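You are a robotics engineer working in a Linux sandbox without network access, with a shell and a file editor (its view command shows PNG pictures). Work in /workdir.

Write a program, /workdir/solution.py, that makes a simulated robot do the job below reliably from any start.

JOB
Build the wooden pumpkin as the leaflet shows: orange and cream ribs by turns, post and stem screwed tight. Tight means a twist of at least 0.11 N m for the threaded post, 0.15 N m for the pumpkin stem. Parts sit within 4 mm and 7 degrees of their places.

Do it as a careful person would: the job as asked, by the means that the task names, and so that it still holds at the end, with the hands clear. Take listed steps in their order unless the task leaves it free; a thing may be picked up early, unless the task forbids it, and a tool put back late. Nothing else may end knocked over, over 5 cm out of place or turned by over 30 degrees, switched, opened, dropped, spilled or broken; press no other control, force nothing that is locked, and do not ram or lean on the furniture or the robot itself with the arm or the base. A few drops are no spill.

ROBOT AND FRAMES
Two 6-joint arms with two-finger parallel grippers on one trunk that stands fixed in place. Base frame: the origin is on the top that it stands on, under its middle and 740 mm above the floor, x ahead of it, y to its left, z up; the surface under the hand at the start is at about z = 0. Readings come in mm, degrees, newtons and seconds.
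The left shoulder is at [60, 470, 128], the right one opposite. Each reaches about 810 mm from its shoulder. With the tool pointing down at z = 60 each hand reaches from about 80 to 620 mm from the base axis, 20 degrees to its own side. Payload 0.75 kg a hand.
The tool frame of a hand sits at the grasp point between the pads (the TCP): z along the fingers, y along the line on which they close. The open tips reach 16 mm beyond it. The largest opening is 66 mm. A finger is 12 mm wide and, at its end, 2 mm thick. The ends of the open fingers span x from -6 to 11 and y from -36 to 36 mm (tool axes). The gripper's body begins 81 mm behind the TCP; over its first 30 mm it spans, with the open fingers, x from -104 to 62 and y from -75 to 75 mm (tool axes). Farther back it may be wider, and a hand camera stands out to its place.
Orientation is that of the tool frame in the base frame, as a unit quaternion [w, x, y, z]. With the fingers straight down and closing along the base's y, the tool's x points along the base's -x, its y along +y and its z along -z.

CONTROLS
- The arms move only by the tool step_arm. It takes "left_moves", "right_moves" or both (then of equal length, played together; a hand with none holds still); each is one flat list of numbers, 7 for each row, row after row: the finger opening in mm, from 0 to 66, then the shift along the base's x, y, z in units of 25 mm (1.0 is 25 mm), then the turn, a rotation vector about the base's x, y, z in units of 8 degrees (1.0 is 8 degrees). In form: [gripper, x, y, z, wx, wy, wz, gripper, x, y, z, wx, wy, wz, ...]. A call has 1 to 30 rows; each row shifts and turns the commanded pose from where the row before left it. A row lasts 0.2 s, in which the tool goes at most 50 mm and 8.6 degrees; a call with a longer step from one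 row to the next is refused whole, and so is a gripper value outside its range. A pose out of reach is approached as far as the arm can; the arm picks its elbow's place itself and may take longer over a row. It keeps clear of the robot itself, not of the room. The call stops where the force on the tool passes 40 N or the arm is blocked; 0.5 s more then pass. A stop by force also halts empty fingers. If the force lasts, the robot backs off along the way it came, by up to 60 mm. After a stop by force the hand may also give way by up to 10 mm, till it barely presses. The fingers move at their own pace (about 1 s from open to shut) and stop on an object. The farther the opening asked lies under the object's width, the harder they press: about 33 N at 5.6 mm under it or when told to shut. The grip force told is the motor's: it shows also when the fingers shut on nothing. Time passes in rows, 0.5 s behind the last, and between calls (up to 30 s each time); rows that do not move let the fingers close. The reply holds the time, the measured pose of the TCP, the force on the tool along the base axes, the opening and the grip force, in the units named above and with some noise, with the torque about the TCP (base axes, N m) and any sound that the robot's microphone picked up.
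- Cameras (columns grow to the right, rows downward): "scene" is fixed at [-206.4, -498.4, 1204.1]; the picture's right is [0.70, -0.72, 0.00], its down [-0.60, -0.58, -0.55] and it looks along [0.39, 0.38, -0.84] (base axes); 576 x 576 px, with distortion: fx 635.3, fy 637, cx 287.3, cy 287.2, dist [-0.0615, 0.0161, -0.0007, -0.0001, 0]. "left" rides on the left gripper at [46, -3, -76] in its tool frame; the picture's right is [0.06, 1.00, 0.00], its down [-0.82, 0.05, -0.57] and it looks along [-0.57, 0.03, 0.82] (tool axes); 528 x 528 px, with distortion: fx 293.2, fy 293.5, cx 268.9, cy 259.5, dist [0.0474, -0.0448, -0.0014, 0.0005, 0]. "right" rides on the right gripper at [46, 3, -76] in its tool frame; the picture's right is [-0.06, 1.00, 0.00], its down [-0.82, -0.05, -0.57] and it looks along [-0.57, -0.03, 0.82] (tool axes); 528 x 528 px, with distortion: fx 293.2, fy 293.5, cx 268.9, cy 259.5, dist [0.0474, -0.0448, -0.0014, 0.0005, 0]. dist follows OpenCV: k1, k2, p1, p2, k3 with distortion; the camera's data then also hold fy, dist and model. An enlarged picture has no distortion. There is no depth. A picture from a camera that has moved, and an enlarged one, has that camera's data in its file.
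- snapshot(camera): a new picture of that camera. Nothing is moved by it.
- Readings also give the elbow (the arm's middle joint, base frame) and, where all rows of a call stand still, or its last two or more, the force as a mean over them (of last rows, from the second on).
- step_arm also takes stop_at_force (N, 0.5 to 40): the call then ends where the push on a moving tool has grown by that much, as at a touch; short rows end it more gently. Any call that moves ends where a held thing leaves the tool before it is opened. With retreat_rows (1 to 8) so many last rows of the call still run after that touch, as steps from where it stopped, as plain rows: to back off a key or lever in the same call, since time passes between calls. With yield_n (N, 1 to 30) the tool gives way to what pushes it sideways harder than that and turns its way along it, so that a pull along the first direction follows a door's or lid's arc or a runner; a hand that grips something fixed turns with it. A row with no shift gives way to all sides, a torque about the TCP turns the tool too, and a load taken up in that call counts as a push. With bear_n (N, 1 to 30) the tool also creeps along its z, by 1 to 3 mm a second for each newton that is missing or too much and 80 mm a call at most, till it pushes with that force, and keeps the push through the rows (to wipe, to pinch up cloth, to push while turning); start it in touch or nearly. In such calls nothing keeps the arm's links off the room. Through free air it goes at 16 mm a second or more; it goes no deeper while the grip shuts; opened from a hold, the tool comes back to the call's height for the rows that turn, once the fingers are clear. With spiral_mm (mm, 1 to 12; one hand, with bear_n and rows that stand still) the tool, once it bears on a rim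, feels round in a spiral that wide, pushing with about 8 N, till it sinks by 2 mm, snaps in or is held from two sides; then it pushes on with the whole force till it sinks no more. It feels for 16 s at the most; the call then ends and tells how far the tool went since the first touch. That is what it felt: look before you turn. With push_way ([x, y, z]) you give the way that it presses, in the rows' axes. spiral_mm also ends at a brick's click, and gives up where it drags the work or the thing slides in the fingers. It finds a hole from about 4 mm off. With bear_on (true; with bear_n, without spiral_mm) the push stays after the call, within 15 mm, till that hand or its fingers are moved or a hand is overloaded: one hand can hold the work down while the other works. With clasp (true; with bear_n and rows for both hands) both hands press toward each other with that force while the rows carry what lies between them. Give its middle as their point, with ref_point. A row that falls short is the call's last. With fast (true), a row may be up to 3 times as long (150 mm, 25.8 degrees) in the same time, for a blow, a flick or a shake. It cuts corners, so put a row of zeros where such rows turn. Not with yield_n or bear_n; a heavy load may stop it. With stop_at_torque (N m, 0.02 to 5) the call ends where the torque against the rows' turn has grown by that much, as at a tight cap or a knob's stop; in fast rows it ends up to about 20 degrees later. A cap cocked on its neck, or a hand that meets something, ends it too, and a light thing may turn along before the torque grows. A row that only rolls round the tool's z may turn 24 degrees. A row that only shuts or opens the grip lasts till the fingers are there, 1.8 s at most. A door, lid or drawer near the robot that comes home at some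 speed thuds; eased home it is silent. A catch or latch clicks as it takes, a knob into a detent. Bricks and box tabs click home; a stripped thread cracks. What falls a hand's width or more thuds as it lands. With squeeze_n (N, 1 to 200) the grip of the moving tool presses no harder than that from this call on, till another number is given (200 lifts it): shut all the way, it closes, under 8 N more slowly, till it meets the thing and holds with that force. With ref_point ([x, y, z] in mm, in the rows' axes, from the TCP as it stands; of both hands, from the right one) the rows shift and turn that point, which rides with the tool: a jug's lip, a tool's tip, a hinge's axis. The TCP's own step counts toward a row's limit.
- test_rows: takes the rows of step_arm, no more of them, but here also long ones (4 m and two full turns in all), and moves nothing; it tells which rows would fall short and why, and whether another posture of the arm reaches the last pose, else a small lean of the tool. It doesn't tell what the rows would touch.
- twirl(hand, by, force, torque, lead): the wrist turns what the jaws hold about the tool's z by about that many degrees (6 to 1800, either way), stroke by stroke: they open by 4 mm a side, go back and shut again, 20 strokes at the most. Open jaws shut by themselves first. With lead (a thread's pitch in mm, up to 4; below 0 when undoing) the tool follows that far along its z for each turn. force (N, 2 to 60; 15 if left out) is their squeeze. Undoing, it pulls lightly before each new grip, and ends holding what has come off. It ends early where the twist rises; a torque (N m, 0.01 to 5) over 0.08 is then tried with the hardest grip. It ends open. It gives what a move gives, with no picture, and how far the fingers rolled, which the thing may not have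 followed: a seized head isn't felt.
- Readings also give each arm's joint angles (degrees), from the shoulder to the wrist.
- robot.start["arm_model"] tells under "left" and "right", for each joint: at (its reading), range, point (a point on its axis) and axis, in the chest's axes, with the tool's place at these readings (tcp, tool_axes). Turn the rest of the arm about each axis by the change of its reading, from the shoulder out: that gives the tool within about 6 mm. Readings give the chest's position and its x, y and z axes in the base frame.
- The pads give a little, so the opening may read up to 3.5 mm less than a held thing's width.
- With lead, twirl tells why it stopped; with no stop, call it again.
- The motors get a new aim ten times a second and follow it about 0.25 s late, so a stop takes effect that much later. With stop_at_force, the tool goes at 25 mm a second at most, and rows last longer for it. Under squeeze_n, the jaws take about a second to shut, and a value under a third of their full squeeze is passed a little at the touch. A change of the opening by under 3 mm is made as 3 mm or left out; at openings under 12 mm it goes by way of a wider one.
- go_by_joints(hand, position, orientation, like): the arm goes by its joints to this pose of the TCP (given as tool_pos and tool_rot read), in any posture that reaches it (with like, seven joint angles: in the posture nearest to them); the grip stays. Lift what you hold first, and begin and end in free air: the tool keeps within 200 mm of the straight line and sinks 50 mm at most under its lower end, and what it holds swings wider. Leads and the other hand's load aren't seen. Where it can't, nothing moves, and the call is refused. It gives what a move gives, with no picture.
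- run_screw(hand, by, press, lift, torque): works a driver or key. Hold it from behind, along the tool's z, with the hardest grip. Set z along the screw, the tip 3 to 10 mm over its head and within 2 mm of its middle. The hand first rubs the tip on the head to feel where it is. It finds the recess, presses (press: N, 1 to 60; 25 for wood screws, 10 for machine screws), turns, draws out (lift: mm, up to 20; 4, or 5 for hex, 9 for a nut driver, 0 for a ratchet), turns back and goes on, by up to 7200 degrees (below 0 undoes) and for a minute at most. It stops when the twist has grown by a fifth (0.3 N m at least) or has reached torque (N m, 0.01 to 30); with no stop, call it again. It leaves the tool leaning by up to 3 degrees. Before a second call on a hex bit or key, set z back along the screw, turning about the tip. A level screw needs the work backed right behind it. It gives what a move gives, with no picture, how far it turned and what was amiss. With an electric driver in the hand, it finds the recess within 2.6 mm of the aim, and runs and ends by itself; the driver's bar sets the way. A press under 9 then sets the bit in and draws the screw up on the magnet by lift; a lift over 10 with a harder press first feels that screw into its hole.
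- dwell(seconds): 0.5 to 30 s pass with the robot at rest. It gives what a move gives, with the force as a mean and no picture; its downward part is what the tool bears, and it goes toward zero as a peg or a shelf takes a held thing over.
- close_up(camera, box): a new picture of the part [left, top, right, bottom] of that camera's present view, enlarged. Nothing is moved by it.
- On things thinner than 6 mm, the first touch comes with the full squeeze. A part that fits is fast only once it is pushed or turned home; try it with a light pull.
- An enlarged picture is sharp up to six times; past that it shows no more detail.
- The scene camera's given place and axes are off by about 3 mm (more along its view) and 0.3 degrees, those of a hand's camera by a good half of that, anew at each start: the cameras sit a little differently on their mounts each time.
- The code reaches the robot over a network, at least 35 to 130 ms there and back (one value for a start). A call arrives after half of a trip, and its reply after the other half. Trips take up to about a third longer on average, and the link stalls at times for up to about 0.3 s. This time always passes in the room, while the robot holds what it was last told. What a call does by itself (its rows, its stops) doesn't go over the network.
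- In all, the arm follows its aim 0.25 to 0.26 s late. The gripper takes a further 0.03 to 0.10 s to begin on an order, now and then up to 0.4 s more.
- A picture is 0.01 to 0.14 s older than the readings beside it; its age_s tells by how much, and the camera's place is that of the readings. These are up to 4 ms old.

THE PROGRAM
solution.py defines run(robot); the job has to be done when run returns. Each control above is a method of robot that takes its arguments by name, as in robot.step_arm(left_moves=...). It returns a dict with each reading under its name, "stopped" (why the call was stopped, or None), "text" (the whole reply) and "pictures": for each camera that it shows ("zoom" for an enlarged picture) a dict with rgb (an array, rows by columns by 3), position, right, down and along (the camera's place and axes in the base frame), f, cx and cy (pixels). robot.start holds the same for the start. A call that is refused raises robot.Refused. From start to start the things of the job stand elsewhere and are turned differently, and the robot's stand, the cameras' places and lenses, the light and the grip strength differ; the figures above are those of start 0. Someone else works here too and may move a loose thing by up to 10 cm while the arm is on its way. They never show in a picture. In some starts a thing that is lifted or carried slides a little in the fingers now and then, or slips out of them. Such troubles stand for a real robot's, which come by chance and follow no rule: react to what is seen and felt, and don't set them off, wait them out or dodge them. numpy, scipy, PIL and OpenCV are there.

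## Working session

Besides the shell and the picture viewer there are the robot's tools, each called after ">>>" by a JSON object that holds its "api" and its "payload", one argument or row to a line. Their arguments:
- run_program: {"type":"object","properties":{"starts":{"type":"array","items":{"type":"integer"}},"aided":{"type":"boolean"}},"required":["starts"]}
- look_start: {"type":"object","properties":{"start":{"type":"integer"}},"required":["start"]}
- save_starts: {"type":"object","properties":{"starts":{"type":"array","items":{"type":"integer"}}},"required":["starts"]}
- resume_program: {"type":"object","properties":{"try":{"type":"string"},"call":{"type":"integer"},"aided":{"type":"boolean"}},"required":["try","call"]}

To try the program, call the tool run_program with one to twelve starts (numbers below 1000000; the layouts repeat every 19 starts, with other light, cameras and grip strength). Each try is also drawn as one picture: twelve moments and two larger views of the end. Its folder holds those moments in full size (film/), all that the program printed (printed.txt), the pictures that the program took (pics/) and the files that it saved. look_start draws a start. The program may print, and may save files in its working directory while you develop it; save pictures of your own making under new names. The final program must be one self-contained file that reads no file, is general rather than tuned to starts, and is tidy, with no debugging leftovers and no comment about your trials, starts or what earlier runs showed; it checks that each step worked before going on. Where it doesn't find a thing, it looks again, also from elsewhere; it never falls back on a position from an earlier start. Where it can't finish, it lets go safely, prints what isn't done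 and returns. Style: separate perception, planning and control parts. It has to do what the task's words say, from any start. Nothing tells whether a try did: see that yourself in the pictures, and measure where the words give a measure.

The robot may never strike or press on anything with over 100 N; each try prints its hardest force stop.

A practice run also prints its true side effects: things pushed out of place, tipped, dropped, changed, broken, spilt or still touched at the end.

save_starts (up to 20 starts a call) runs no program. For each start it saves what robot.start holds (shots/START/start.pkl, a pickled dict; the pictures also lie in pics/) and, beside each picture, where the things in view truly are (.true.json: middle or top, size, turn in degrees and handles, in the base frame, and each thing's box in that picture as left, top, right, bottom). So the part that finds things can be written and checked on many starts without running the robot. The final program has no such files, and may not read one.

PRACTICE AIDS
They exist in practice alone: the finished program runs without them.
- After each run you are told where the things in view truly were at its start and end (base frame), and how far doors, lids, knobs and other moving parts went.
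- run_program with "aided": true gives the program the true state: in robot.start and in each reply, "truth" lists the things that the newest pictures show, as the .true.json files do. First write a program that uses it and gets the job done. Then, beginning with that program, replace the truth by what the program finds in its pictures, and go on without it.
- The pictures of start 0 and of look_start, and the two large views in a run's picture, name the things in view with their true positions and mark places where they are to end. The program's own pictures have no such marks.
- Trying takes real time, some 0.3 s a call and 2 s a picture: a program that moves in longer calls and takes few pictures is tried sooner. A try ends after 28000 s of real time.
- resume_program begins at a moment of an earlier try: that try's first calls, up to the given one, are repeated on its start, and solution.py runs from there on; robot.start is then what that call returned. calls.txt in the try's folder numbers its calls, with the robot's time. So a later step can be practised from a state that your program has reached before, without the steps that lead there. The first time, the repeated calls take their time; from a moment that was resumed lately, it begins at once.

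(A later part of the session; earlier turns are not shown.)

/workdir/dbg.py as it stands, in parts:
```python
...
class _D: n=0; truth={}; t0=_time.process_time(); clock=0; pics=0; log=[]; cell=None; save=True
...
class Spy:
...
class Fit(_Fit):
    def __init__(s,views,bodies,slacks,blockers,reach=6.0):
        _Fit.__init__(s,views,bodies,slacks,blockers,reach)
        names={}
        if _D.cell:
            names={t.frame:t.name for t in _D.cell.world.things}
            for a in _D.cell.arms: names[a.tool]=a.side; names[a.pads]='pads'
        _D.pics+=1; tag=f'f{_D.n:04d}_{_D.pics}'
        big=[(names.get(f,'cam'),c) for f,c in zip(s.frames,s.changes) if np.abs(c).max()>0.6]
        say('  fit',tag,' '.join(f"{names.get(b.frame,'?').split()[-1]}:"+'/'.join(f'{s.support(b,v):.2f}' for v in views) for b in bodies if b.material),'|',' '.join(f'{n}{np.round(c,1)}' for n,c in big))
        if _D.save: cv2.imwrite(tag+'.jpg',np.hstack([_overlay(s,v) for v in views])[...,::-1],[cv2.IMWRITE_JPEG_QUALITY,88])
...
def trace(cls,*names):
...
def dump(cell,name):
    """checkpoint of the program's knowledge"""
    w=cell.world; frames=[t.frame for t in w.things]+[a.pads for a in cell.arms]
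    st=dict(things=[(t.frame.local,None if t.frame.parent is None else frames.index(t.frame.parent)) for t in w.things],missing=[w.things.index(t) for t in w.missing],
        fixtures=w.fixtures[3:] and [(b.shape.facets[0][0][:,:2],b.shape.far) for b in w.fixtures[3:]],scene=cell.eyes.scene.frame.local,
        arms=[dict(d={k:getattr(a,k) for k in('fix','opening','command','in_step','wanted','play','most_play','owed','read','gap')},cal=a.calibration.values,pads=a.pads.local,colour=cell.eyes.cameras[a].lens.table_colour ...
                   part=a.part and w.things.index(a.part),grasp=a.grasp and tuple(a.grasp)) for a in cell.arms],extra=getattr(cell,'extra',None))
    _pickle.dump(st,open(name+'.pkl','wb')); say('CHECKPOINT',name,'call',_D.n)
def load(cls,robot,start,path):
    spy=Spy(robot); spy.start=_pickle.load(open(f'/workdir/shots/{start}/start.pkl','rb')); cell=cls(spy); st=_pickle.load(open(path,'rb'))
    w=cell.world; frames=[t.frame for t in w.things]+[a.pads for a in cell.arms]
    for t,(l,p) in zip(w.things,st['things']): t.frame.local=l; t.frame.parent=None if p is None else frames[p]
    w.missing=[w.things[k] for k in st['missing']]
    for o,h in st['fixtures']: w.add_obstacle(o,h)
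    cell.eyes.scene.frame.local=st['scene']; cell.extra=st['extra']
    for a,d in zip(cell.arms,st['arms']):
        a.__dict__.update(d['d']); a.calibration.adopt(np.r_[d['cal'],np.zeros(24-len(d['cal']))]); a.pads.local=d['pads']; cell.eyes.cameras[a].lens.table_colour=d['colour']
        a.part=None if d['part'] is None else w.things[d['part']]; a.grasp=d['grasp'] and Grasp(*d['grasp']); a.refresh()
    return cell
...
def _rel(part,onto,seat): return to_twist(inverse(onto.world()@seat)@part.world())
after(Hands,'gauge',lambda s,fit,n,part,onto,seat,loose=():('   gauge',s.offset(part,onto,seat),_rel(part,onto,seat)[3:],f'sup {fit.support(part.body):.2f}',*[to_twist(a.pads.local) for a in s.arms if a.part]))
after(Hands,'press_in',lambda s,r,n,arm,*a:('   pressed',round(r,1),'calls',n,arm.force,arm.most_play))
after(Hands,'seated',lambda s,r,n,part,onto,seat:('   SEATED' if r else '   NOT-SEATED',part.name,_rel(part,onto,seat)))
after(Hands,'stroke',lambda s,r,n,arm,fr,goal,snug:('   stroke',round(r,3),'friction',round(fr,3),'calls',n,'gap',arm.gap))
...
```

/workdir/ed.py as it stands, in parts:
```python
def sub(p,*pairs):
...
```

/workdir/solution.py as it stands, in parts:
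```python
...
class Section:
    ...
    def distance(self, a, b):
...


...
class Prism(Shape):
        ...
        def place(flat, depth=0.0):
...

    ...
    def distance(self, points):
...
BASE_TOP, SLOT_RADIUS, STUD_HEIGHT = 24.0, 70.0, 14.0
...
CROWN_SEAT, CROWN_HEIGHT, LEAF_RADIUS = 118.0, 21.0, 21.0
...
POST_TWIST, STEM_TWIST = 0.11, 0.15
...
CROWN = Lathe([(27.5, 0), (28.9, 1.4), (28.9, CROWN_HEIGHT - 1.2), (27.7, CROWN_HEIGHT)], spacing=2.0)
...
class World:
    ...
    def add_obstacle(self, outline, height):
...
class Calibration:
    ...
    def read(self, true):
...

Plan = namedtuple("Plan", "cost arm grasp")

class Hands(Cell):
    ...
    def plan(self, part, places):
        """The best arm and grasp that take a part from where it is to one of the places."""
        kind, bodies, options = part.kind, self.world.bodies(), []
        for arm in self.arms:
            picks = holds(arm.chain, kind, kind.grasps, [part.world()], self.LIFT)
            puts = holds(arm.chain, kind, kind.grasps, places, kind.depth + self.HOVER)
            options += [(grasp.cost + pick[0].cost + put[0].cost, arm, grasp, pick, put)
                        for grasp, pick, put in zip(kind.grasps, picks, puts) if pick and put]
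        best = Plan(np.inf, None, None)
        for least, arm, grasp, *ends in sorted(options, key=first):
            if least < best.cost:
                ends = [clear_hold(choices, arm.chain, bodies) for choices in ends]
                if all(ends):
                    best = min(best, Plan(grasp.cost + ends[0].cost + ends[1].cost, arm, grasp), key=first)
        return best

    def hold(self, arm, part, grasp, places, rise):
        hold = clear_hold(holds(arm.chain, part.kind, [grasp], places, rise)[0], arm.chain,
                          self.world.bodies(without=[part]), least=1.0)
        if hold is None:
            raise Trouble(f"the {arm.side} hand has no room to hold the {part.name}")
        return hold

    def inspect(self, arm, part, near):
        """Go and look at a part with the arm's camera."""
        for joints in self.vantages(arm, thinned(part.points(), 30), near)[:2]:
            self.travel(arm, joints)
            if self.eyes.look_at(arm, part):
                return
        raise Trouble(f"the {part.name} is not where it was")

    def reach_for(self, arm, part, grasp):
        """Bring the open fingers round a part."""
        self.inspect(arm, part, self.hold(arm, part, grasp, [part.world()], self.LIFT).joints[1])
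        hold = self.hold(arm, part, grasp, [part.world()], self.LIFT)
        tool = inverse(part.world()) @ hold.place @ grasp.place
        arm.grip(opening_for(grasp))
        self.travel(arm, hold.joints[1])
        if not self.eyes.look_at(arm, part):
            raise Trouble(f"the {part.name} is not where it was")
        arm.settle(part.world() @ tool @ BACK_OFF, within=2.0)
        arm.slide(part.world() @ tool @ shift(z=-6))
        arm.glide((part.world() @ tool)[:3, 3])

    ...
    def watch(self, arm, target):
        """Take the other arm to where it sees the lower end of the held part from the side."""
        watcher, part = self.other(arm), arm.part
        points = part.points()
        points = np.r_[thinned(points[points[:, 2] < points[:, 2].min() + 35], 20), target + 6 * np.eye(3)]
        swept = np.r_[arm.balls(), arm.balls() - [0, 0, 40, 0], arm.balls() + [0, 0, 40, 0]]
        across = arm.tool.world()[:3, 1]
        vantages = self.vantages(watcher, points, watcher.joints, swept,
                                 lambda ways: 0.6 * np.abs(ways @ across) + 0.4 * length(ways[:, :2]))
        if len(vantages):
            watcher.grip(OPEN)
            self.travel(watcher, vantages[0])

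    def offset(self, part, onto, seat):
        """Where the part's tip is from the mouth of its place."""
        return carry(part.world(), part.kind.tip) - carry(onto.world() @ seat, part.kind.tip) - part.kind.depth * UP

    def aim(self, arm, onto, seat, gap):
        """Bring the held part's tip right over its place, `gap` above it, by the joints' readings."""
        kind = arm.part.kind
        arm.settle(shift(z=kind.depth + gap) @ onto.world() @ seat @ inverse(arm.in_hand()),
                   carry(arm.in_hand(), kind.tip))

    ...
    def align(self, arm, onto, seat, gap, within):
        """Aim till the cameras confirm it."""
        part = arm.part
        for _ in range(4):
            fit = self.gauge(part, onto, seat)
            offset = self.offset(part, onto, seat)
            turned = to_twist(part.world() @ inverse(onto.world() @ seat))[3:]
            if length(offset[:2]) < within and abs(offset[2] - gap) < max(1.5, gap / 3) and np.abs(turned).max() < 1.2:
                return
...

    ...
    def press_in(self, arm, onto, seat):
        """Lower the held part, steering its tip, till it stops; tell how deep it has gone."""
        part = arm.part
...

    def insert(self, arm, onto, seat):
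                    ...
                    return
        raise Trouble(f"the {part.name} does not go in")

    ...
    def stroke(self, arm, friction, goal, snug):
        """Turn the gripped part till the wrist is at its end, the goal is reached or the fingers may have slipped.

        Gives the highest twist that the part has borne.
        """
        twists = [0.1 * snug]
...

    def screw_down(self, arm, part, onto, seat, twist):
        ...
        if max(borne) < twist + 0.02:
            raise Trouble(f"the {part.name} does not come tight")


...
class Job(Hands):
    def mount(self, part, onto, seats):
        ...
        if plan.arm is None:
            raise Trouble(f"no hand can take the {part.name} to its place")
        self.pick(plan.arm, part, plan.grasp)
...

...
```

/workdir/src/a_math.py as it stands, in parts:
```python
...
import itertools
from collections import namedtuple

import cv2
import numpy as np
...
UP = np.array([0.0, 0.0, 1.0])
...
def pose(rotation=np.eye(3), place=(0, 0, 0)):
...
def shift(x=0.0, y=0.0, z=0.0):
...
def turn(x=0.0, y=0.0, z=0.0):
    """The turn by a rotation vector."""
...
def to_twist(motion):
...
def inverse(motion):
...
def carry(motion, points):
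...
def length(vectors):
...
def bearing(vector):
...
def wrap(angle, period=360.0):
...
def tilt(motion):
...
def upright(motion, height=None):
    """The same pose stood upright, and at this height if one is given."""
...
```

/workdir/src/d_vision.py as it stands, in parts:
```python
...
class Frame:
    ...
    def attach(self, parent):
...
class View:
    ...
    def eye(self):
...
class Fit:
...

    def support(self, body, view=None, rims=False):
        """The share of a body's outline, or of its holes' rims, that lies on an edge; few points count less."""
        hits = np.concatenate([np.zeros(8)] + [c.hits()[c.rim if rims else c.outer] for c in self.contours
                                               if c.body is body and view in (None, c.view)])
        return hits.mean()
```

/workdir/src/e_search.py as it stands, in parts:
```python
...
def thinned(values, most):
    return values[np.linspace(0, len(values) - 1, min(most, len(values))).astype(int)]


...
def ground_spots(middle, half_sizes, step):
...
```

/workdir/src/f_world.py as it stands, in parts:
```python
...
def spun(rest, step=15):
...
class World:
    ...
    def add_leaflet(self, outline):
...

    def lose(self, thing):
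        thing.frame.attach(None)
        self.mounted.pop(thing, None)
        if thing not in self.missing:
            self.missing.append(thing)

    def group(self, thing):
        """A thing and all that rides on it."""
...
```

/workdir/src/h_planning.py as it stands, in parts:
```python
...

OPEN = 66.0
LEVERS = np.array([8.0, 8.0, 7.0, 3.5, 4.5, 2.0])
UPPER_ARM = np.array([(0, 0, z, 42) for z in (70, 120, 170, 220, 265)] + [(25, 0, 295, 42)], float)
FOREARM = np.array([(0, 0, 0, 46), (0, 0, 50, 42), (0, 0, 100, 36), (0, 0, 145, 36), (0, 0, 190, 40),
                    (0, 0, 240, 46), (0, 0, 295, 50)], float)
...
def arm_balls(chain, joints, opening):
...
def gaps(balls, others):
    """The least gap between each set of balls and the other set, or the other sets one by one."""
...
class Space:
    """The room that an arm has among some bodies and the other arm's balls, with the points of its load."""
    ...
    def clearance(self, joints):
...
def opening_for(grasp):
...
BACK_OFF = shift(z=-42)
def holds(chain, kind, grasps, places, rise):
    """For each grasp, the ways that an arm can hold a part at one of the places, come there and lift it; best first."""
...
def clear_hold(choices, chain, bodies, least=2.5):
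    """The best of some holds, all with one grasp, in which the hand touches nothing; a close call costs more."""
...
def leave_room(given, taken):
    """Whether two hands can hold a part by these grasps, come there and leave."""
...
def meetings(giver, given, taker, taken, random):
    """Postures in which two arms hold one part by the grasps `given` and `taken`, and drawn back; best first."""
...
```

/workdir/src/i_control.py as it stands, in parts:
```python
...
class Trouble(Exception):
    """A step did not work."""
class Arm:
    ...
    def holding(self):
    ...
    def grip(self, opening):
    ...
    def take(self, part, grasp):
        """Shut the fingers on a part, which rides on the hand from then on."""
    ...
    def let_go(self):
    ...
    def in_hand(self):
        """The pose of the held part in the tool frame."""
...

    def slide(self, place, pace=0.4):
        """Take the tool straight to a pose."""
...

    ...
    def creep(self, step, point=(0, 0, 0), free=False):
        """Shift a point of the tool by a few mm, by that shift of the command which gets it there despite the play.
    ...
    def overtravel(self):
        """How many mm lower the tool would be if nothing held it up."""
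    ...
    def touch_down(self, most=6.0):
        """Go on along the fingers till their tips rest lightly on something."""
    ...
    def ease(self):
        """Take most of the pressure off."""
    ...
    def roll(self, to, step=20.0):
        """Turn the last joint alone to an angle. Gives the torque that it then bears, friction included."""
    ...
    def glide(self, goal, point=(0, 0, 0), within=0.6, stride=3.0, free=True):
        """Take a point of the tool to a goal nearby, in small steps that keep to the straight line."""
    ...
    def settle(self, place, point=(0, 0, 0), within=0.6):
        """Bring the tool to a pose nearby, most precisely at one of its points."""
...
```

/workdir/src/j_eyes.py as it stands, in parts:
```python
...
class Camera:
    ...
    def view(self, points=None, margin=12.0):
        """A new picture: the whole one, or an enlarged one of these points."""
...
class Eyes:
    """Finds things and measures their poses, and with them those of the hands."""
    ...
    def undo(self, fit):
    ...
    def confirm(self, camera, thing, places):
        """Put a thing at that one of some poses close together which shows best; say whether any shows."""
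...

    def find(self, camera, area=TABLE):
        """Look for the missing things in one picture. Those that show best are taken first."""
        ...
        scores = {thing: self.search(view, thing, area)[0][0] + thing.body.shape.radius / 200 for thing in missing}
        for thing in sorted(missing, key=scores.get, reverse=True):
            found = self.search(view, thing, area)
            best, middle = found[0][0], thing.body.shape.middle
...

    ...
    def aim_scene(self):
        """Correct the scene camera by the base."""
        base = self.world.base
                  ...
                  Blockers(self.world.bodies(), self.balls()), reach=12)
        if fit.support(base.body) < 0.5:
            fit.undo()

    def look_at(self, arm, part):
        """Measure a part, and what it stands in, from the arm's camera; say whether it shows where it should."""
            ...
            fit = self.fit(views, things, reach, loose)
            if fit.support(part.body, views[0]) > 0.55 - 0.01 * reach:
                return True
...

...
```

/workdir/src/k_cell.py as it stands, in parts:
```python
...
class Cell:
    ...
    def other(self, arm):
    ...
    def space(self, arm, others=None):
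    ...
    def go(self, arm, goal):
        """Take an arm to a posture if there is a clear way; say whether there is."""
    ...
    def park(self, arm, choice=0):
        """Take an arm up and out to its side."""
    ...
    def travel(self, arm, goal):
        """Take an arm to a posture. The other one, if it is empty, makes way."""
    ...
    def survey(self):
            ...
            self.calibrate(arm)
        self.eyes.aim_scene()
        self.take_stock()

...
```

```bash
cd /workdir && cp -r src old/src_ctx6 && cat > src/l_hands.py <<'EOF'
# =====================================================================================
# Planning: which hands take a part to its place, and how they hold it
# =====================================================================================

Leg = namedtuple("Leg", "cost arm grasp")
LIFT, HOVER = 30.0, 16.0


class Planner:
    """Chooses arms and grasps. A route is the legs that a part passes through, from hand to hand."""

    def __init__(self, world, arms, random):
        self.world, self.arms, self.random = world, arms, random

    def hold(self, arm, part, grasp, places, rise):
        """The best way for an arm to hold a part by a grasp at one of the places."""
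        hold = clear_hold(holds(arm.chain, part.kind, [grasp], places, rise)[0], arm.chain,
                          self.world.bodies(without=[part]), least=1.0)
        if hold is None:
            raise Trouble(f"the {arm.side} hand has no room to hold the {part.name}")
        return hold

    def legs(self, part, grasps, places, rise, most=15):
        """The best arms and grasps that hold a part at one of the places."""
        bodies = self.world.bodies(without=[part])
        options = [(grasp.cost + choices[0].cost, arm, choices) for arm in self.arms
                   for grasp, choices in zip(grasps, holds(arm.chain, part.kind, grasps, places, rise)) if choices]
        found = ((arm, clear_hold(choices, arm.chain, bodies)) for _, arm, choices in sorted(options, key=first))
        legs = (Leg(hold.cost + hold.grasp.cost, arm, hold.grasp) for arm, hold in found if hold)
        return sorted(itertools.islice(legs, most), key=first)

    def direct(self, part, places):
        """The best arm and grasp that take a part from where it is to one of the places."""
        kind, bodies, options = part.kind, self.world.bodies(without=[part]), []
        for arm in self.arms:
            picks = holds(arm.chain, kind, kind.grasps, [part.world()], LIFT)
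            puts = holds(arm.chain, kind, kind.grasps, places, kind.depth + HOVER)
            options += [(grasp.cost + pick[0].cost + put[0].cost, arm, grasp, pick, put)
                        for grasp, pick, put in zip(kind.grasps, picks, puts) if pick and put]
        best = Leg(np.inf, None, None)
        for least, arm, grasp, *ends in sorted(options, key=first):
            if least < best.cost:
                ends = [clear_hold(choices, arm.chain, bodies) for choices in ends]
                if all(ends):
                    best = min(best, Leg(grasp.cost + ends[0].cost + ends[1].cost, arm, grasp), key=first)
        return best

    def meeting(self, part, giver, taker):
        """The taker's grasp and both arms' postures for passing a part from one leg to the next, if that can be."""
        bodies = self.world.bodies(without=[part])
        spaces = [Space(leg.arm.chain, opening_for(leg.grasp), bodies, ()) for leg in (giver, taker)]
        grasps = (taker.grasp._replace(place=spin @ taker.grasp.place) for spin in part.kind.turns[::3])
        for taken in (grasp for grasp in grasps if leave_room(giver.grasp, grasp)):
            for postures in meetings(giver.arm.chain, giver.grasp, taker.arm.chain, taken, self.random):
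                balls = [arm_balls(space.chain, joints[0], space.opening) for space, joints in zip(spaces, postures)]
                limbs = len(UPPER_ARM) + len(FOREARM)
                if (min(gaps(balls[0][:limbs], balls[1]), gaps(balls[0], balls[1][:limbs])) > Space.MARGIN
                        and all(space.clearance(joints).min() > 30 for space, joints in zip(spaces, postures))):
                    return taken, *postures
        return None

    def route(self, part, places, holder):
        """The shortest route that takes a part to one of the places, from where it is or from the arm that holds it."""
        kind, rise = part.kind, part.kind.depth + HOVER
        if holder:
            picks = [Leg(0.0, holder, holder.held_grasp())]
            choices = holds(holder.chain, kind, [picks[0].grasp], places, rise)[0]
            if clear_hold(choices, holder.chain, self.world.bodies(without=[part]), least=1.0):
                return picks
        else:
            leg = self.direct(part, places)
            if leg.arm:
                return [leg]
            picks = self.legs(part, kind.grasps, [part.world()], LIFT)
        puts = self.legs(part, kind.grasps, places, rise)
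        vias = [Leg(10 + grasp.cost / 4, arm, grasp) for arm in self.arms for grasp in thinned(kind.grasps, 60)]
        routes = [*itertools.product(picks, puts), *itertools.product(picks, vias, puts)]
        known = {}

        def passable(giver, taker):
            key = id(giver), id(taker)
            if key not in known:
                known[key] = giver.arm is not taker.arm and self.meeting(part, giver, taker) is not None
            return known[key]

        for route in sorted(routes, key=lambda legs: sum(leg.cost for leg in legs)):
            if all(map(passable, route, route[1:])):
                return route
        raise Trouble(f"no hand can take the {part.name} to its place")


# =====================================================================================
# Control: picking a part up and putting it in its place
# =====================================================================================

class Hands(Cell):
    """Handles one part at a time. A seat is a part's pose in the frame of the thing that takes it."""
    STROKE = 160.0
    NUDGES = (0, 0), (0, 0), (1.5, 0), (-1.5, 0), (0, 1.5), (0, -1.5)

    def __init__(self, robot):
        super().__init__(robot)
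        self.planner = Planner(self.world, self.arms, self.random)

    def inspect(self, arm, part, near):
        """Go and look at a part with the arm's camera."""
        for joints in self.vantages(arm, thinned(part.points(), 30), near)[:2]:
            self.travel(arm, joints)
            if self.eyes.look_at(arm, part):
                return
        self.miss(part)

    def miss(self, part):
        self.world.lose(part)
        raise Trouble(f"the {part.name} is not where it was")

    def close_in(self, arm, tool):
        """Bring the open fingers straight on to a pose of the tool."""
        arm.settle(tool @ BACK_OFF, within=2.0)
        arm.slide(tool @ shift(z=-6))
        arm.glide(tool[:3, 3])
        if carry(tool, FINGERTIPS)[2] < 3:
            arm.touch_down()

    def reach_for(self, arm, part, grasp):
        """Bring the open fingers round a part."""
        self.inspect(arm, part, self.planner.hold(arm, part, grasp, [part.world()], LIFT).joints[1])
        hold = self.planner.hold(arm, part, grasp, [part.world()], LIFT)
        tool = inverse(part.world()) @ hold.place @ grasp.place
        arm.grip(opening_for(grasp))
        self.travel(arm, hold.joints[1])
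        if not self.eyes.look_at(arm, part):
            self.miss(part)
        self.close_in(arm, part.world() @ tool)

    def pick(self, part, leg):
        arm = leg.arm
        self.reach_for(arm, part, leg.grasp)
        arm.take(part, leg.grasp)
        arm.glide(arm.tool.world()[:3, 3] + 18 * UP, within=3.0, free=False)
        arm.slide(shift(z=LIFT - 18) @ arm.tool.world())

    def hand_over(self, part, leg):
        """Pass a part from the hand that holds it to the other one."""
        giver, taker = self.other(leg.arm), leg.arm
        meeting = self.planner.meeting(part, Leg(0.0, giver, giver.held_grasp()), leg)
        if meeting is None:
            raise Trouble(f"the hands can't meet at the {part.name}")
        grasp, giving, taking = meeting
        self.travel(giver, giving[0])
        taker.grip(opening_for(grasp))
        self.travel(taker, taking[1])
        for back in (BACK_OFF, shift(z=-30)):
            fit = self.eyes.gauge(part, part, carry(part.world(), grasp.place[:3, 3]))
            if fit.support(part.body) < 0.45:
                raise Trouble(f"the {part.name} does not show in the {giver.side} hand")
            taker.settle(part.world() @ grasp.place @ back, within=1.5)
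        taker.slide(part.world() @ grasp.place @ shift(z=-6))
        taker.glide(carry(part.world(), grasp.place[:3, 3]))
        taker.take(part, grasp)
        giver.let_go()
        giver.slide(giver.tool.world() @ BACK_OFF @ BACK_OFF)

    def fetch(self, part, places):
        """Get a part into a hand that can take it to one of the places. Gives that arm."""
        if self.world.carrier(part) in self.world.missing:
            raise Trouble(f"the {part.name} is not to be seen")
        holder = self.eyes.holder(part)
        route = self.planner.route(part, places, holder)
        if not holder:
            self.pick(part, route[0])
        for leg in route[1:]:
            self.hand_over(part, leg)
        return route[-1].arm

    def watch(self, arm, target):
        """Take the other arm to where it sees the lower end of the held part from the side."""
        watcher, part = self.other(arm), arm.part
        points = part.points()
        points = np.r_[thinned(points[points[:, 2] < points[:, 2].min() + 35], 20), target + 6 * np.eye(3)]
        swept = np.r_[arm.balls(), arm.balls() - [0, 0, 40, 0], arm.balls() + [0, 0, 40, 0]]
        across = arm.tool.world()[:3, 1]
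        vantages = self.vantages(watcher, points, watcher.joints, swept,
                                 lambda ways: 0.6 * np.abs(ways @ across) + 0.4 * length(ways[:, :2]))
        if len(vantages):
            watcher.grip(OPEN)
            self.travel(watcher, vantages[0])

    def offset(self, part, onto, seat):
        """Where the part's tip is from the mouth of its place."""
        return carry(part.world(), part.kind.tip) - carry(onto.world() @ seat, part.kind.tip) - part.kind.depth * UP

    def aim(self, arm, onto, seat, gap):
        """Bring the held part's tip right over its place, `gap` above it, by the joints' readings."""
        kind = arm.part.kind
        arm.settle(shift(z=kind.depth + gap) @ onto.world() @ seat @ inverse(arm.in_hand()),
                   carry(arm.in_hand(), kind.tip))

    def gauge(self, part, onto, seat, loose=()):
        """Measure a part against its place. Tells how well the part shows, up to 1."""
        mouth = carry(shift(z=part.kind.depth) @ onto.world() @ seat, part.kind.tip)
        fit = self.eyes.gauge(part, onto, mouth, loose)
        carrier = self.world.carrier(onto)
        if fit.support(*(thing.body for thing in self.world.group(carrier) if thing is not part)) < 0.4:
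            self.eyes.undo(fit)
            raise Trouble(f"the {carrier.name} is not where it was")
        return fit.support(part.body)

    def align(self, arm, onto, seat, gap, within):
        """Aim till the cameras confirm it."""
        part = arm.part
        for _ in range(4):
            if self.gauge(part, onto, seat) < 0.45:
                raise Trouble(f"the {part.name} does not show in the {arm.side} hand")
            offset = self.offset(part, onto, seat)
            turned = to_twist(part.world() @ inverse(onto.world() @ seat))[3:]
            if length(offset[:2]) < within and abs(offset[2] - gap) < max(1.5, gap / 3) and np.abs(turned).max() < 1.2:
                return
            self.aim(arm, onto, seat, gap)

    def hover(self, arm, onto, seats):
        """Bring the held part over one of the seats. Gives that seat."""
        part, kind = arm.part, arm.part.kind
        hold = self.planner.hold(arm, part, arm.held_grasp(), [onto.world() @ seat for seat in seats], kind.depth + HOVER)
        seat = inverse(onto.world()) @ hold.place
        self.travel(arm, hold.joints[2])
        self.watch(arm, carry(shift(z=kind.depth) @ hold.place, kind.tip))
        self.align(arm, onto, seat, HOVER, within=2.0)
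        return seat

    def press_in(self, arm, onto, seat):
        """Lower the held part, steering its tip, till it stops; tell how deep it has gone."""
        part = arm.part
        tip = carry(arm.in_hand(), part.kind.tip)
        for _ in range(50):
            x, y, gap = self.offset(part, onto, seat)
            if gap < -2.5:
                arm.creep((0, 0, -3), tip)
            elif gap > 1 and np.hypot(x, y) > 0.9 + 0.3 * max(gap - 3, 0):
                arm.creep((-x, -y, np.clip(3 - gap, -2, 1)), tip, free=gap > 2)
            else:
                arm.creep((-x, -y, -2), tip)
            if arm.overtravel() > (5 if gap > -3 else 7):
                break
        return -self.offset(part, onto, seat)[2]

    def insert(self, arm, onto, seat):
        """Put the held part in. Where it meets a rim, lift it and try again, then also a little to each side."""
        part, depth = arm.part, arm.part.kind.entry
        for nudge in self.NUDGES:
            arm.ease()
            self.aim(arm, onto, seat, 5)
            self.gauge(part, onto, seat)
            if self.press_in(arm, onto, seat @ shift(*nudge)) > depth - 2:
                self.gauge(part, onto, seat)
                if -self.offset(part, onto, seat)[2] > depth - 2:
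                    return
        raise Trouble(f"the {part.name} does not go in")

    def release(self, arm, frame):
        """Leave the held part on a frame, or on the table."""
        arm.ease()
        arm.part.frame.attach(frame)
        arm.let_go()
        arm.slide(arm.tool.world() @ BACK_OFF)

    def off_seat(self, part, onto, seat):
        """How far the cameras show a part to be from a seat, in mm and degrees."""
        part.frame.parent, part.frame.local = onto.frame, seat
        if self.gauge(part, onto, seat, loose=[part]) < 0.45:
            self.miss(part)
        return to_twist(inverse(seat) @ part.frame.local)

    def check_seated(self, part, onto, seat):
        off = self.off_seat(part, onto, seat)
        if length(off[:3]) > 3 or length(off[3:]) > 5.5:
            self.world.unmount(part)
            raise Trouble(f"the {part.name} does not sit right")

    def mount(self, part, onto, seats):
        """Put a part in one of the seats; a screw only as far as it goes without turning."""
        arm = self.fetch(part, [onto.world() @ seat for seat in seats])
        seat = self.hover(arm, onto, seats)
        self.insert(arm, onto, seat)
        self.release(arm, onto.frame)
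        self.check_seated(part, onto, shift(z=part.kind.depth - part.kind.entry) @ seat)
        self.world.mounted[part] = seat

    def reach_down(self, part):
        """Bring a hand upright round a part, with room to turn. Gives the arm and its grasp."""
        legs = self.planner.legs(part, [grasp for grasp in part.kind.grasps if grasp.cost == 0], [part.world()], LIFT)
        if not legs:
            raise Trouble(f"no hand reaches the {part.name} from above")
        _, arm, grasp = legs[0]
        if gaps(self.other(arm).balls(), np.array([[*carry(part.world(), grasp.place[:3, 3]) + 130 * UP, 130]])) < 0:
            self.park(self.other(arm))
        self.reach_for(arm, part, grasp)
        return arm, grasp

    def stroke(self, arm, friction, goal, snug):
        """Turn the gripped part till the wrist is at its end, the goal is reached or the fingers may have slipped.

        Gives the highest twist that the part has borne.
        """
        twists = [0.1 * snug]
        while arm.command[5] < self.STROKE and sum(twist > 0.11 for twist in twists) < 4:
            step = 20 if max(twists[-2:]) < 0.08 else 4
            twists.append(arm.roll(min(arm.command[5] + step, self.STROKE), step=8) - friction)
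            if np.mean(twists[-2:]) > goal:
                break
        return np.convolve(twists, [0.5, 0.5]).max()

    def screw_down(self, part, onto, twist):
        """Turn a mounted part stroke by stroke, till it has borne well over the twist."""
        seat, goal, borne = self.world.mounted[part], twist + 0.07, []
        arm, grasp = self.reach_down(part)
        arm.roll(-self.STROKE)
        friction = np.mean([arm.roll(arm.command[5] + 4) for _ in range(8)][1:])
        while len(borne) < 12 and max(borne, default=0) < goal and sum(value > 0.11 for value in borne) < 4:
            snug = max(borne, default=0) > 0.08
            arm.roll(-40 if snug else -self.STROKE)
            self.gauge(part, onto, seat, loose=[part])
            tool = upright(part.world()) @ grasp.place
            arm.settle(tool @ turn(z=bearing((inverse(tool) @ arm.tool.world())[:3, 0])), within=0.7)
            arm.grip(0.0)
            arm.creep((0, 0, -3))
            borne.append(self.stroke(arm, friction, goal, snug))
            arm.ease()
            arm.grip(opening_for(grasp))
        arm.slide(arm.tool.world() @ BACK_OFF)
        if max(borne) < twist + 0.02 or self.off_seat(part, onto, seat)[2] > 2.5:
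            raise Trouble(f"the {part.name} does not come tight")

    def swivel(self, part, by):
        """Turn a mounted part by some degrees about its upright axis."""
        arm, grasp = self.reach_down(part)
        arm.grip(0.0)
        goal = arm.read[5] - by
        for _ in range(3):
            arm.roll(arm.command[5] + goal - arm.read[5], step=4)
        arm.grip(opening_for(grasp))
        arm.slide(arm.tool.world() @ BACK_OFF)

    def withdraw(self, arm):
        """Take a hand off whatever it was at."""
        if arm.part and not arm.holding():
            self.world.lose(arm.part)
            arm.part = None
        arm.ease()
        if not arm.part and arm.opening < arm.gap + 1 < OPEN - 3:
            arm.grip(min(OPEN, arm.gap + 20))
        if self.space(arm).clearance(arm.joints)[0] < 12:
            arm.slide(shift(z=LIFT) @ arm.tool.world() if arm.part else arm.tool.world() @ BACK_OFF)

    def put_back(self, arm):
        """Return the held part to its holder."""
        part = arm.part
        self.insert(arm, part.holder, self.hover(arm, part.holder, [part.home]))
        self.release(arm, part.holder.frame)

    def set_down(self, arm):
        """Lower the held part on to a free spot of the table and let it go."""
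        part, spots = arm.part, ground_spots(*Eyes.TABLE, 60)
        for body in self.world.bodies(without=[part]):
            spots = spots[body.shape.distance(carry(inverse(body.world()), spots)) > part.body.shape.radius]
        rest = pose(part.world()[:3, :3], (part.world()[2, 3] - part.points()[:, 2].min() + 3) * UP)
        hold = self.planner.hold(arm, part, arm.held_grasp(),
                                 [shift(*spot) @ turned for spot in spots for turned in spun(rest, 90)], LIFT)
        self.travel(arm, hold.joints[2])
        arm.slide(hold.place @ hold.grasp.place)
        self.release(arm, None)


EOF
cat > src/m_job.py <<'EOF'
# =====================================================================================
# The job
# =====================================================================================

RIB_SEATS = [turn(z=45 * slot) @ shift(SLOT_RADIUS) for slot in range(8)]
LEAF_SEATS = [turn(z=180 * slot) @ shift(LEAF_RADIUS, 0, CROWN_HEIGHT) for slot in range(2)]
STEM_SEAT = shift(z=CROWN_SEAT + CROWN_HEIGHT)


def same_place(one, other):
    return length(one[:3, 3] - other[:3, 3]) < 5


class Job(Hands):
    """The leaflet's steps. Each goes on from the state that it finds, so it can be tried again."""
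    TRIES = 5
    CROWN_LEAD, CROWN_TOLERANCE = 4.0, 4.5

    def __init__(self, robot):
        super().__init__(robot)
        self.shares = {}

    def steps(self):
        ribs = sorted(self.world.ribs, key=lambda rib: rib.material != "orange")
        return [("finding the parts", self.survey), ("the post", self.fit_post),
                *((f"{rib.name} {count % 4 + 1}", partial(self.fit_rib, rib)) for count, rib in enumerate(ribs)),
                ("the crown", self.fit_crown), ("the stem", self.fit_stem),
                *((f"leaf {count + 1}", partial(self.fit_leaf, leaf)) for count, leaf in enumerate(self.world.leaves)),
                ("the last look", self.review)]

    def fit_post(self):
        world = self.world
        if world.post not in world.mounted:
            self.mount(world.post, world.base, [np.eye(4)])
        self.screw_down(world.post, world.base, POST_TWIST)

    def share_seats(self):
        """Give each rib the seat that is easiest to reach, the colours by turns."""
        world = self.world

        def cost(rib, seat):
            if rib in world.mounted:
                return 0 if same_place(seat, world.mounted[rib]) else 1000
            return min(self.planner.direct(rib, [world.base.world() @ seat]).cost, 100)

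        costs = np.array([[cost(rib, seat) for seat in RIB_SEATS] for rib in world.ribs])
        orange = np.array([rib.material == "orange" for rib in world.ribs])
        options = [costs + 10000 * (orange[:, None] != (np.arange(8) % 2 == parity)) for parity in (0, 1)]
        best = min(options, key=lambda option: option[linear_sum_assignment(option)].sum())
        return {rib: RIB_SEATS[slot] for rib, slot in zip(world.ribs, linear_sum_assignment(best)[1])}

    def fit_rib(self, rib):
        self.shares = self.shares or self.share_seats()
        self.mount(rib, self.world.base, [self.shares[rib]])

    def fit_crown(self):
        """Set the crown with its slots in line with two orange ribs, but a little ahead: the stem drags it along."""
        world = self.world
        seats = [turn(z=bearing(world.mounted[rib][:3, 3]) + self.CROWN_LEAD) @ shift(z=CROWN_SEAT)
                 for rib in world.ribs if rib.material == "orange"]
        self.mount(world.crown, world.post, [inverse(upright(world.post.frame.local, 0)) @ seat for seat in seats])

    def crown_bearing(self):
        """How many degrees the cameras show the crown's slots to be out of line with the orange ribs."""
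        world = self.world
        self.gauge(world.crown, world.post, world.mounted[world.crown], loose=[world.crown])
        orange = next(world.mounted[rib] for rib in world.ribs if rib.material == "orange")
        return wrap(bearing((inverse(world.base.world() @ orange) @ world.crown.world())[:3, 0]), 90)

    def fit_stem(self):
        """Screw the stem on. If that turns the crown out of line, set the crown further ahead and tighten again."""
        world = self.world
        if world.stem not in world.mounted:
            self.mount(world.stem, world.post, [STEM_SEAT])
        for _ in range(3):
            before = self.crown_bearing()
            self.screw_down(world.stem, world.post, STEM_TWIST)
            after = self.crown_bearing()
            if abs(after) < self.CROWN_TOLERANCE:
                return
            self.swivel(world.crown, np.clip((before - after) / 2, 0, self.CROWN_LEAD) - after)
        raise Trouble("the crown does not stay in line with the orange ribs")

    def fit_leaf(self, leaf):
        world = self.world
        taken = [world.mounted[other] for other in world.leaves if other in world.mounted]
        self.mount(leaf, world.crown, [seat for seat in LEAF_SEATS if not any(same_place(seat, other) for other in taken)])

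    def review(self):
        """Take the hands away and see that the pumpkin stands as it was built."""
        for arm in self.arms:
            self.park(arm)
        if not self.eyes.confirm(self.eyes.scene, self.world.base, [self.world.base.world()]):
            raise Trouble("the pumpkin does not show as it was built")

    def recover(self):
        """Take the hands away and find out how things stand."""
        self.shares = {}
        for action in (self.withdraw, self.park):
            for arm in self.arms:
                succeeds(action, arm)
        succeeds(self.take_stock)

    def persist(self, step):
        """Do a step, starting over where it goes wrong; say whether it got done."""
        for _ in range(self.TRIES):
            if succeeds(step):
                return True
            self.recover()
        return False

    def give_up(self):
        """Let go safely of what is held, and take the hands away."""
        for arm in self.arms:
            if arm.part and arm.part.holder and not succeeds(self.put_back, arm):
                succeeds(self.withdraw, arm)
            if arm.part:
                succeeds(self.set_down, arm)
            succeeds(self.park, arm)


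def succeeds(action, *arguments):
    try:
        action(*arguments)
    except Trouble as trouble:
        print(f"Trouble: {trouble}.")
        return False
    return True


EOF
cat > src/z_run.py <<'EOF'
def run(robot):
    job = Job(robot)
    steps = job.steps()
    while steps and job.persist(steps[0][1]):
        steps.pop(0)
    if steps:
        job.give_up()
        print("Not done: " + ", ".join(name for name, _ in steps) + ".")
    else:
        print("The pumpkin is built.")
EOF
cat > e1.py <<'EOF'
from ed import sub
sub('src/a_math.py',("from collections import namedtuple\n","from collections import namedtuple\nfrom functools import partial\n"))
sub('src/d_vision.py',('''    def support(self, body, view=None, rims=False):
        """The share of a body's outline, or of its holes' rims, that lies on an edge; few points count less."""
        hits = np.concatenate([np.zeros(8)] + [c.hits()[c.rim if rims else c.outer] for c in self.contours
                                               if c.body is body and view in (None, c.view)])''','''    def support(self, *bodies, view=None, rims=False):
        """The share of some bodies' outlines, or of their holes' rims, that lies on an edge; few points count less."""
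        hits = np.concatenate([np.zeros(8)] + [c.hits()[c.rim if rims else c.outer] for c in self.contours
                                               if c.body in bodies and view in (None, c.view)])'''))
sub('src/e_search.py',('''    return values[np.linspace(0, len(values) - 1, min(most, len(values))).astype(int)]''','''    return np.array([values[int(k)] for k in np.linspace(0, len(values) - 1, min(most, len(values)))])'''),
 ('''    return np.array([values[int(k)] for k in np.linspace(0, len(values) - 1, min(most, len(values)))])''','''    return values[np.linspace(0, len(values) - 1, min(most, len(values))).astype(int)]'''))
sub('src/l_hands.py',("for grasp in thinned(kind.grasps, 60)]","for grasp in kind.grasps[::1 + len(kind.grasps) // 60]]"))
sub('src/f_world.py',('''    def lose(self, thing):
        thing.frame.attach(None)
        self.mounted.pop(thing, None)
        if''','''    def unmount(self, thing):
        thing.frame.attach(None)
        self.mounted.pop(thing, None)

    def lose(self, thing):
        self.unmount(thing)
        if'''))
sub('src/h_planning.py',("OPEN = 66.0\n","OPEN, FINGERTIPS = 66.0, (0, 0, 16)\n"))
sub('src/i_control.py',('''    def slide(self, place''','''    def held_grasp(self):
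        return self.grasp._replace(place=inverse(self.in_hand()))

    def slide(self, place'''))
sub('src/j_eyes.py',("fit.support(part.body, views[0])","fit.support(part.body, view=views[0])"),
('''        for thing in sorted(missing, key=scores.get, reverse=True):
            found''','''        for thing in sorted(missing, key=lambda thing: (thing.holder is None, scores[thing]), reverse=True):
            if thing.holder and thing.holder not in missing and self.at_home(camera, thing):
                missing.remove(thing)
                continue
            found'''),
('''    def find(self, camera''','''    def at_home(self, camera, part):
        """Put a part back in its holder if it shows there; say whether it does."""
        last = part.world()
        part.frame.parent, part.frame.local = part.holder.frame, part.home
        fit = self.fit([camera.view(np.r_[part.points(), part.holder.points()])], self.world.group(part.holder))
        shows = fit.support(part.body) > 0.55
        if not shows:
            self.undo(fit)
            part.frame.parent, part.frame.local = None, last
        return shows

    def find(self, camera'''),
('''        """Correct the scene camera by the base."""''','''        """Correct the scene camera by the base; say whether the base still shows where it was."""'''),
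('''        if fit.support(base.body) < 0.5:
            fit.undo()
''','''        shows = max(fit.support(base.body), fit.support(base.body, rims=True)) > 0.5
        if not shows:
            fit.undo()
        return shows
'''))
sub('src/k_cell.py',('''        self.eyes.aim_scene()
''','''        if not self.eyes.aim_scene():
            raise Trouble("the base is not where it was")
'''))
sub('dbg.py',("s.support(b,v)","s.support(b,view=v)"),("w.add_obstacle(o,h)","w.add_leaflet(o)"),
("extra=getattr(cell,'extra',None))","mounted={w.things.index(t):x for t,x in w.mounted.items()},shares={w.things.index(t):x for t,x in cell.shares.items()})"),
("cell.extra=st['extra']","w.mounted={w.things[k]:x for k,x in st['mounted'].items()}; cell.shares={w.things[k]:x for k,x in st['shares'].items()}"),
("after(Hands,'gauge',lambda s,fit,n,part,onto,seat,loose=():('   gauge',s.offset(part,onto,seat),_rel(part,onto,seat)[3:],f'sup {fit.support(part.body):.2f}',","after(Hands,'gauge',lambda s,sup,n,part,onto,seat,loose=():('   gauge',s.offset(part,onto,seat),_rel(part,onto,seat)[3:],f'sup {sup:.2f}',"),
("after(Hands,'seated',lambda s,r,n,part,onto,seat:('   SEATED' if r else '   NOT-SEATED',part.name,_rel(part,onto,seat)))","after(Hands,'off_seat',lambda s,r,n,part,onto,seat:('   OFFSEAT',part.name,r))\nafter(Job,'crown_bearing',lambda s,r,n:('   CROWN',round(r,1)))\nafter(Planner,'route',lambda s,r,n,part,*a:('   ROUTE',part.name,[(l.arm.side,round(float(l.cost),1),np.round(l.grasp.place[:3,3]).tolist(),round(180-tilt(l.grasp.place))) for l in r]))\nafter(Eyes,'confirm',lambda s,r,n,cam,t,p:('   confirm',cam.name,t.name,r,t.world()[:3,3],round(tilt(t.world()))))"))
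EOF
python3 e1.py && cat > x10.py <<'EOF'
trace(Hands,'pick','hover','release','screw_down','hand_over','swivel','withdraw')
trace(Job,'recover','take_stock')
def run(robot):
    job=Job(Spy(robot)); steps=job.steps(); _D.save=False
    try:
        while steps and job.persist(steps[0][1]):
            dump(job,'s%02d'%(15-len(steps))); steps.pop(0); _D.save=True
        if steps: job.give_up(); print("NOT DONE: "+", ".join(n for n,_ in steps))
        else: print("BUILT")
    except Exception: print(_tb.format_exc()[-1200:])
    print('.'*2000)
EOF
./mk.sh src/[a-y]_*.py dbg.py x10.py && python3 -c "exec(open('solution.py').read())" && python3 -m pyflakes solution.py 2>&1 | head
```

```text
python3.13: No module named pyflakes
```

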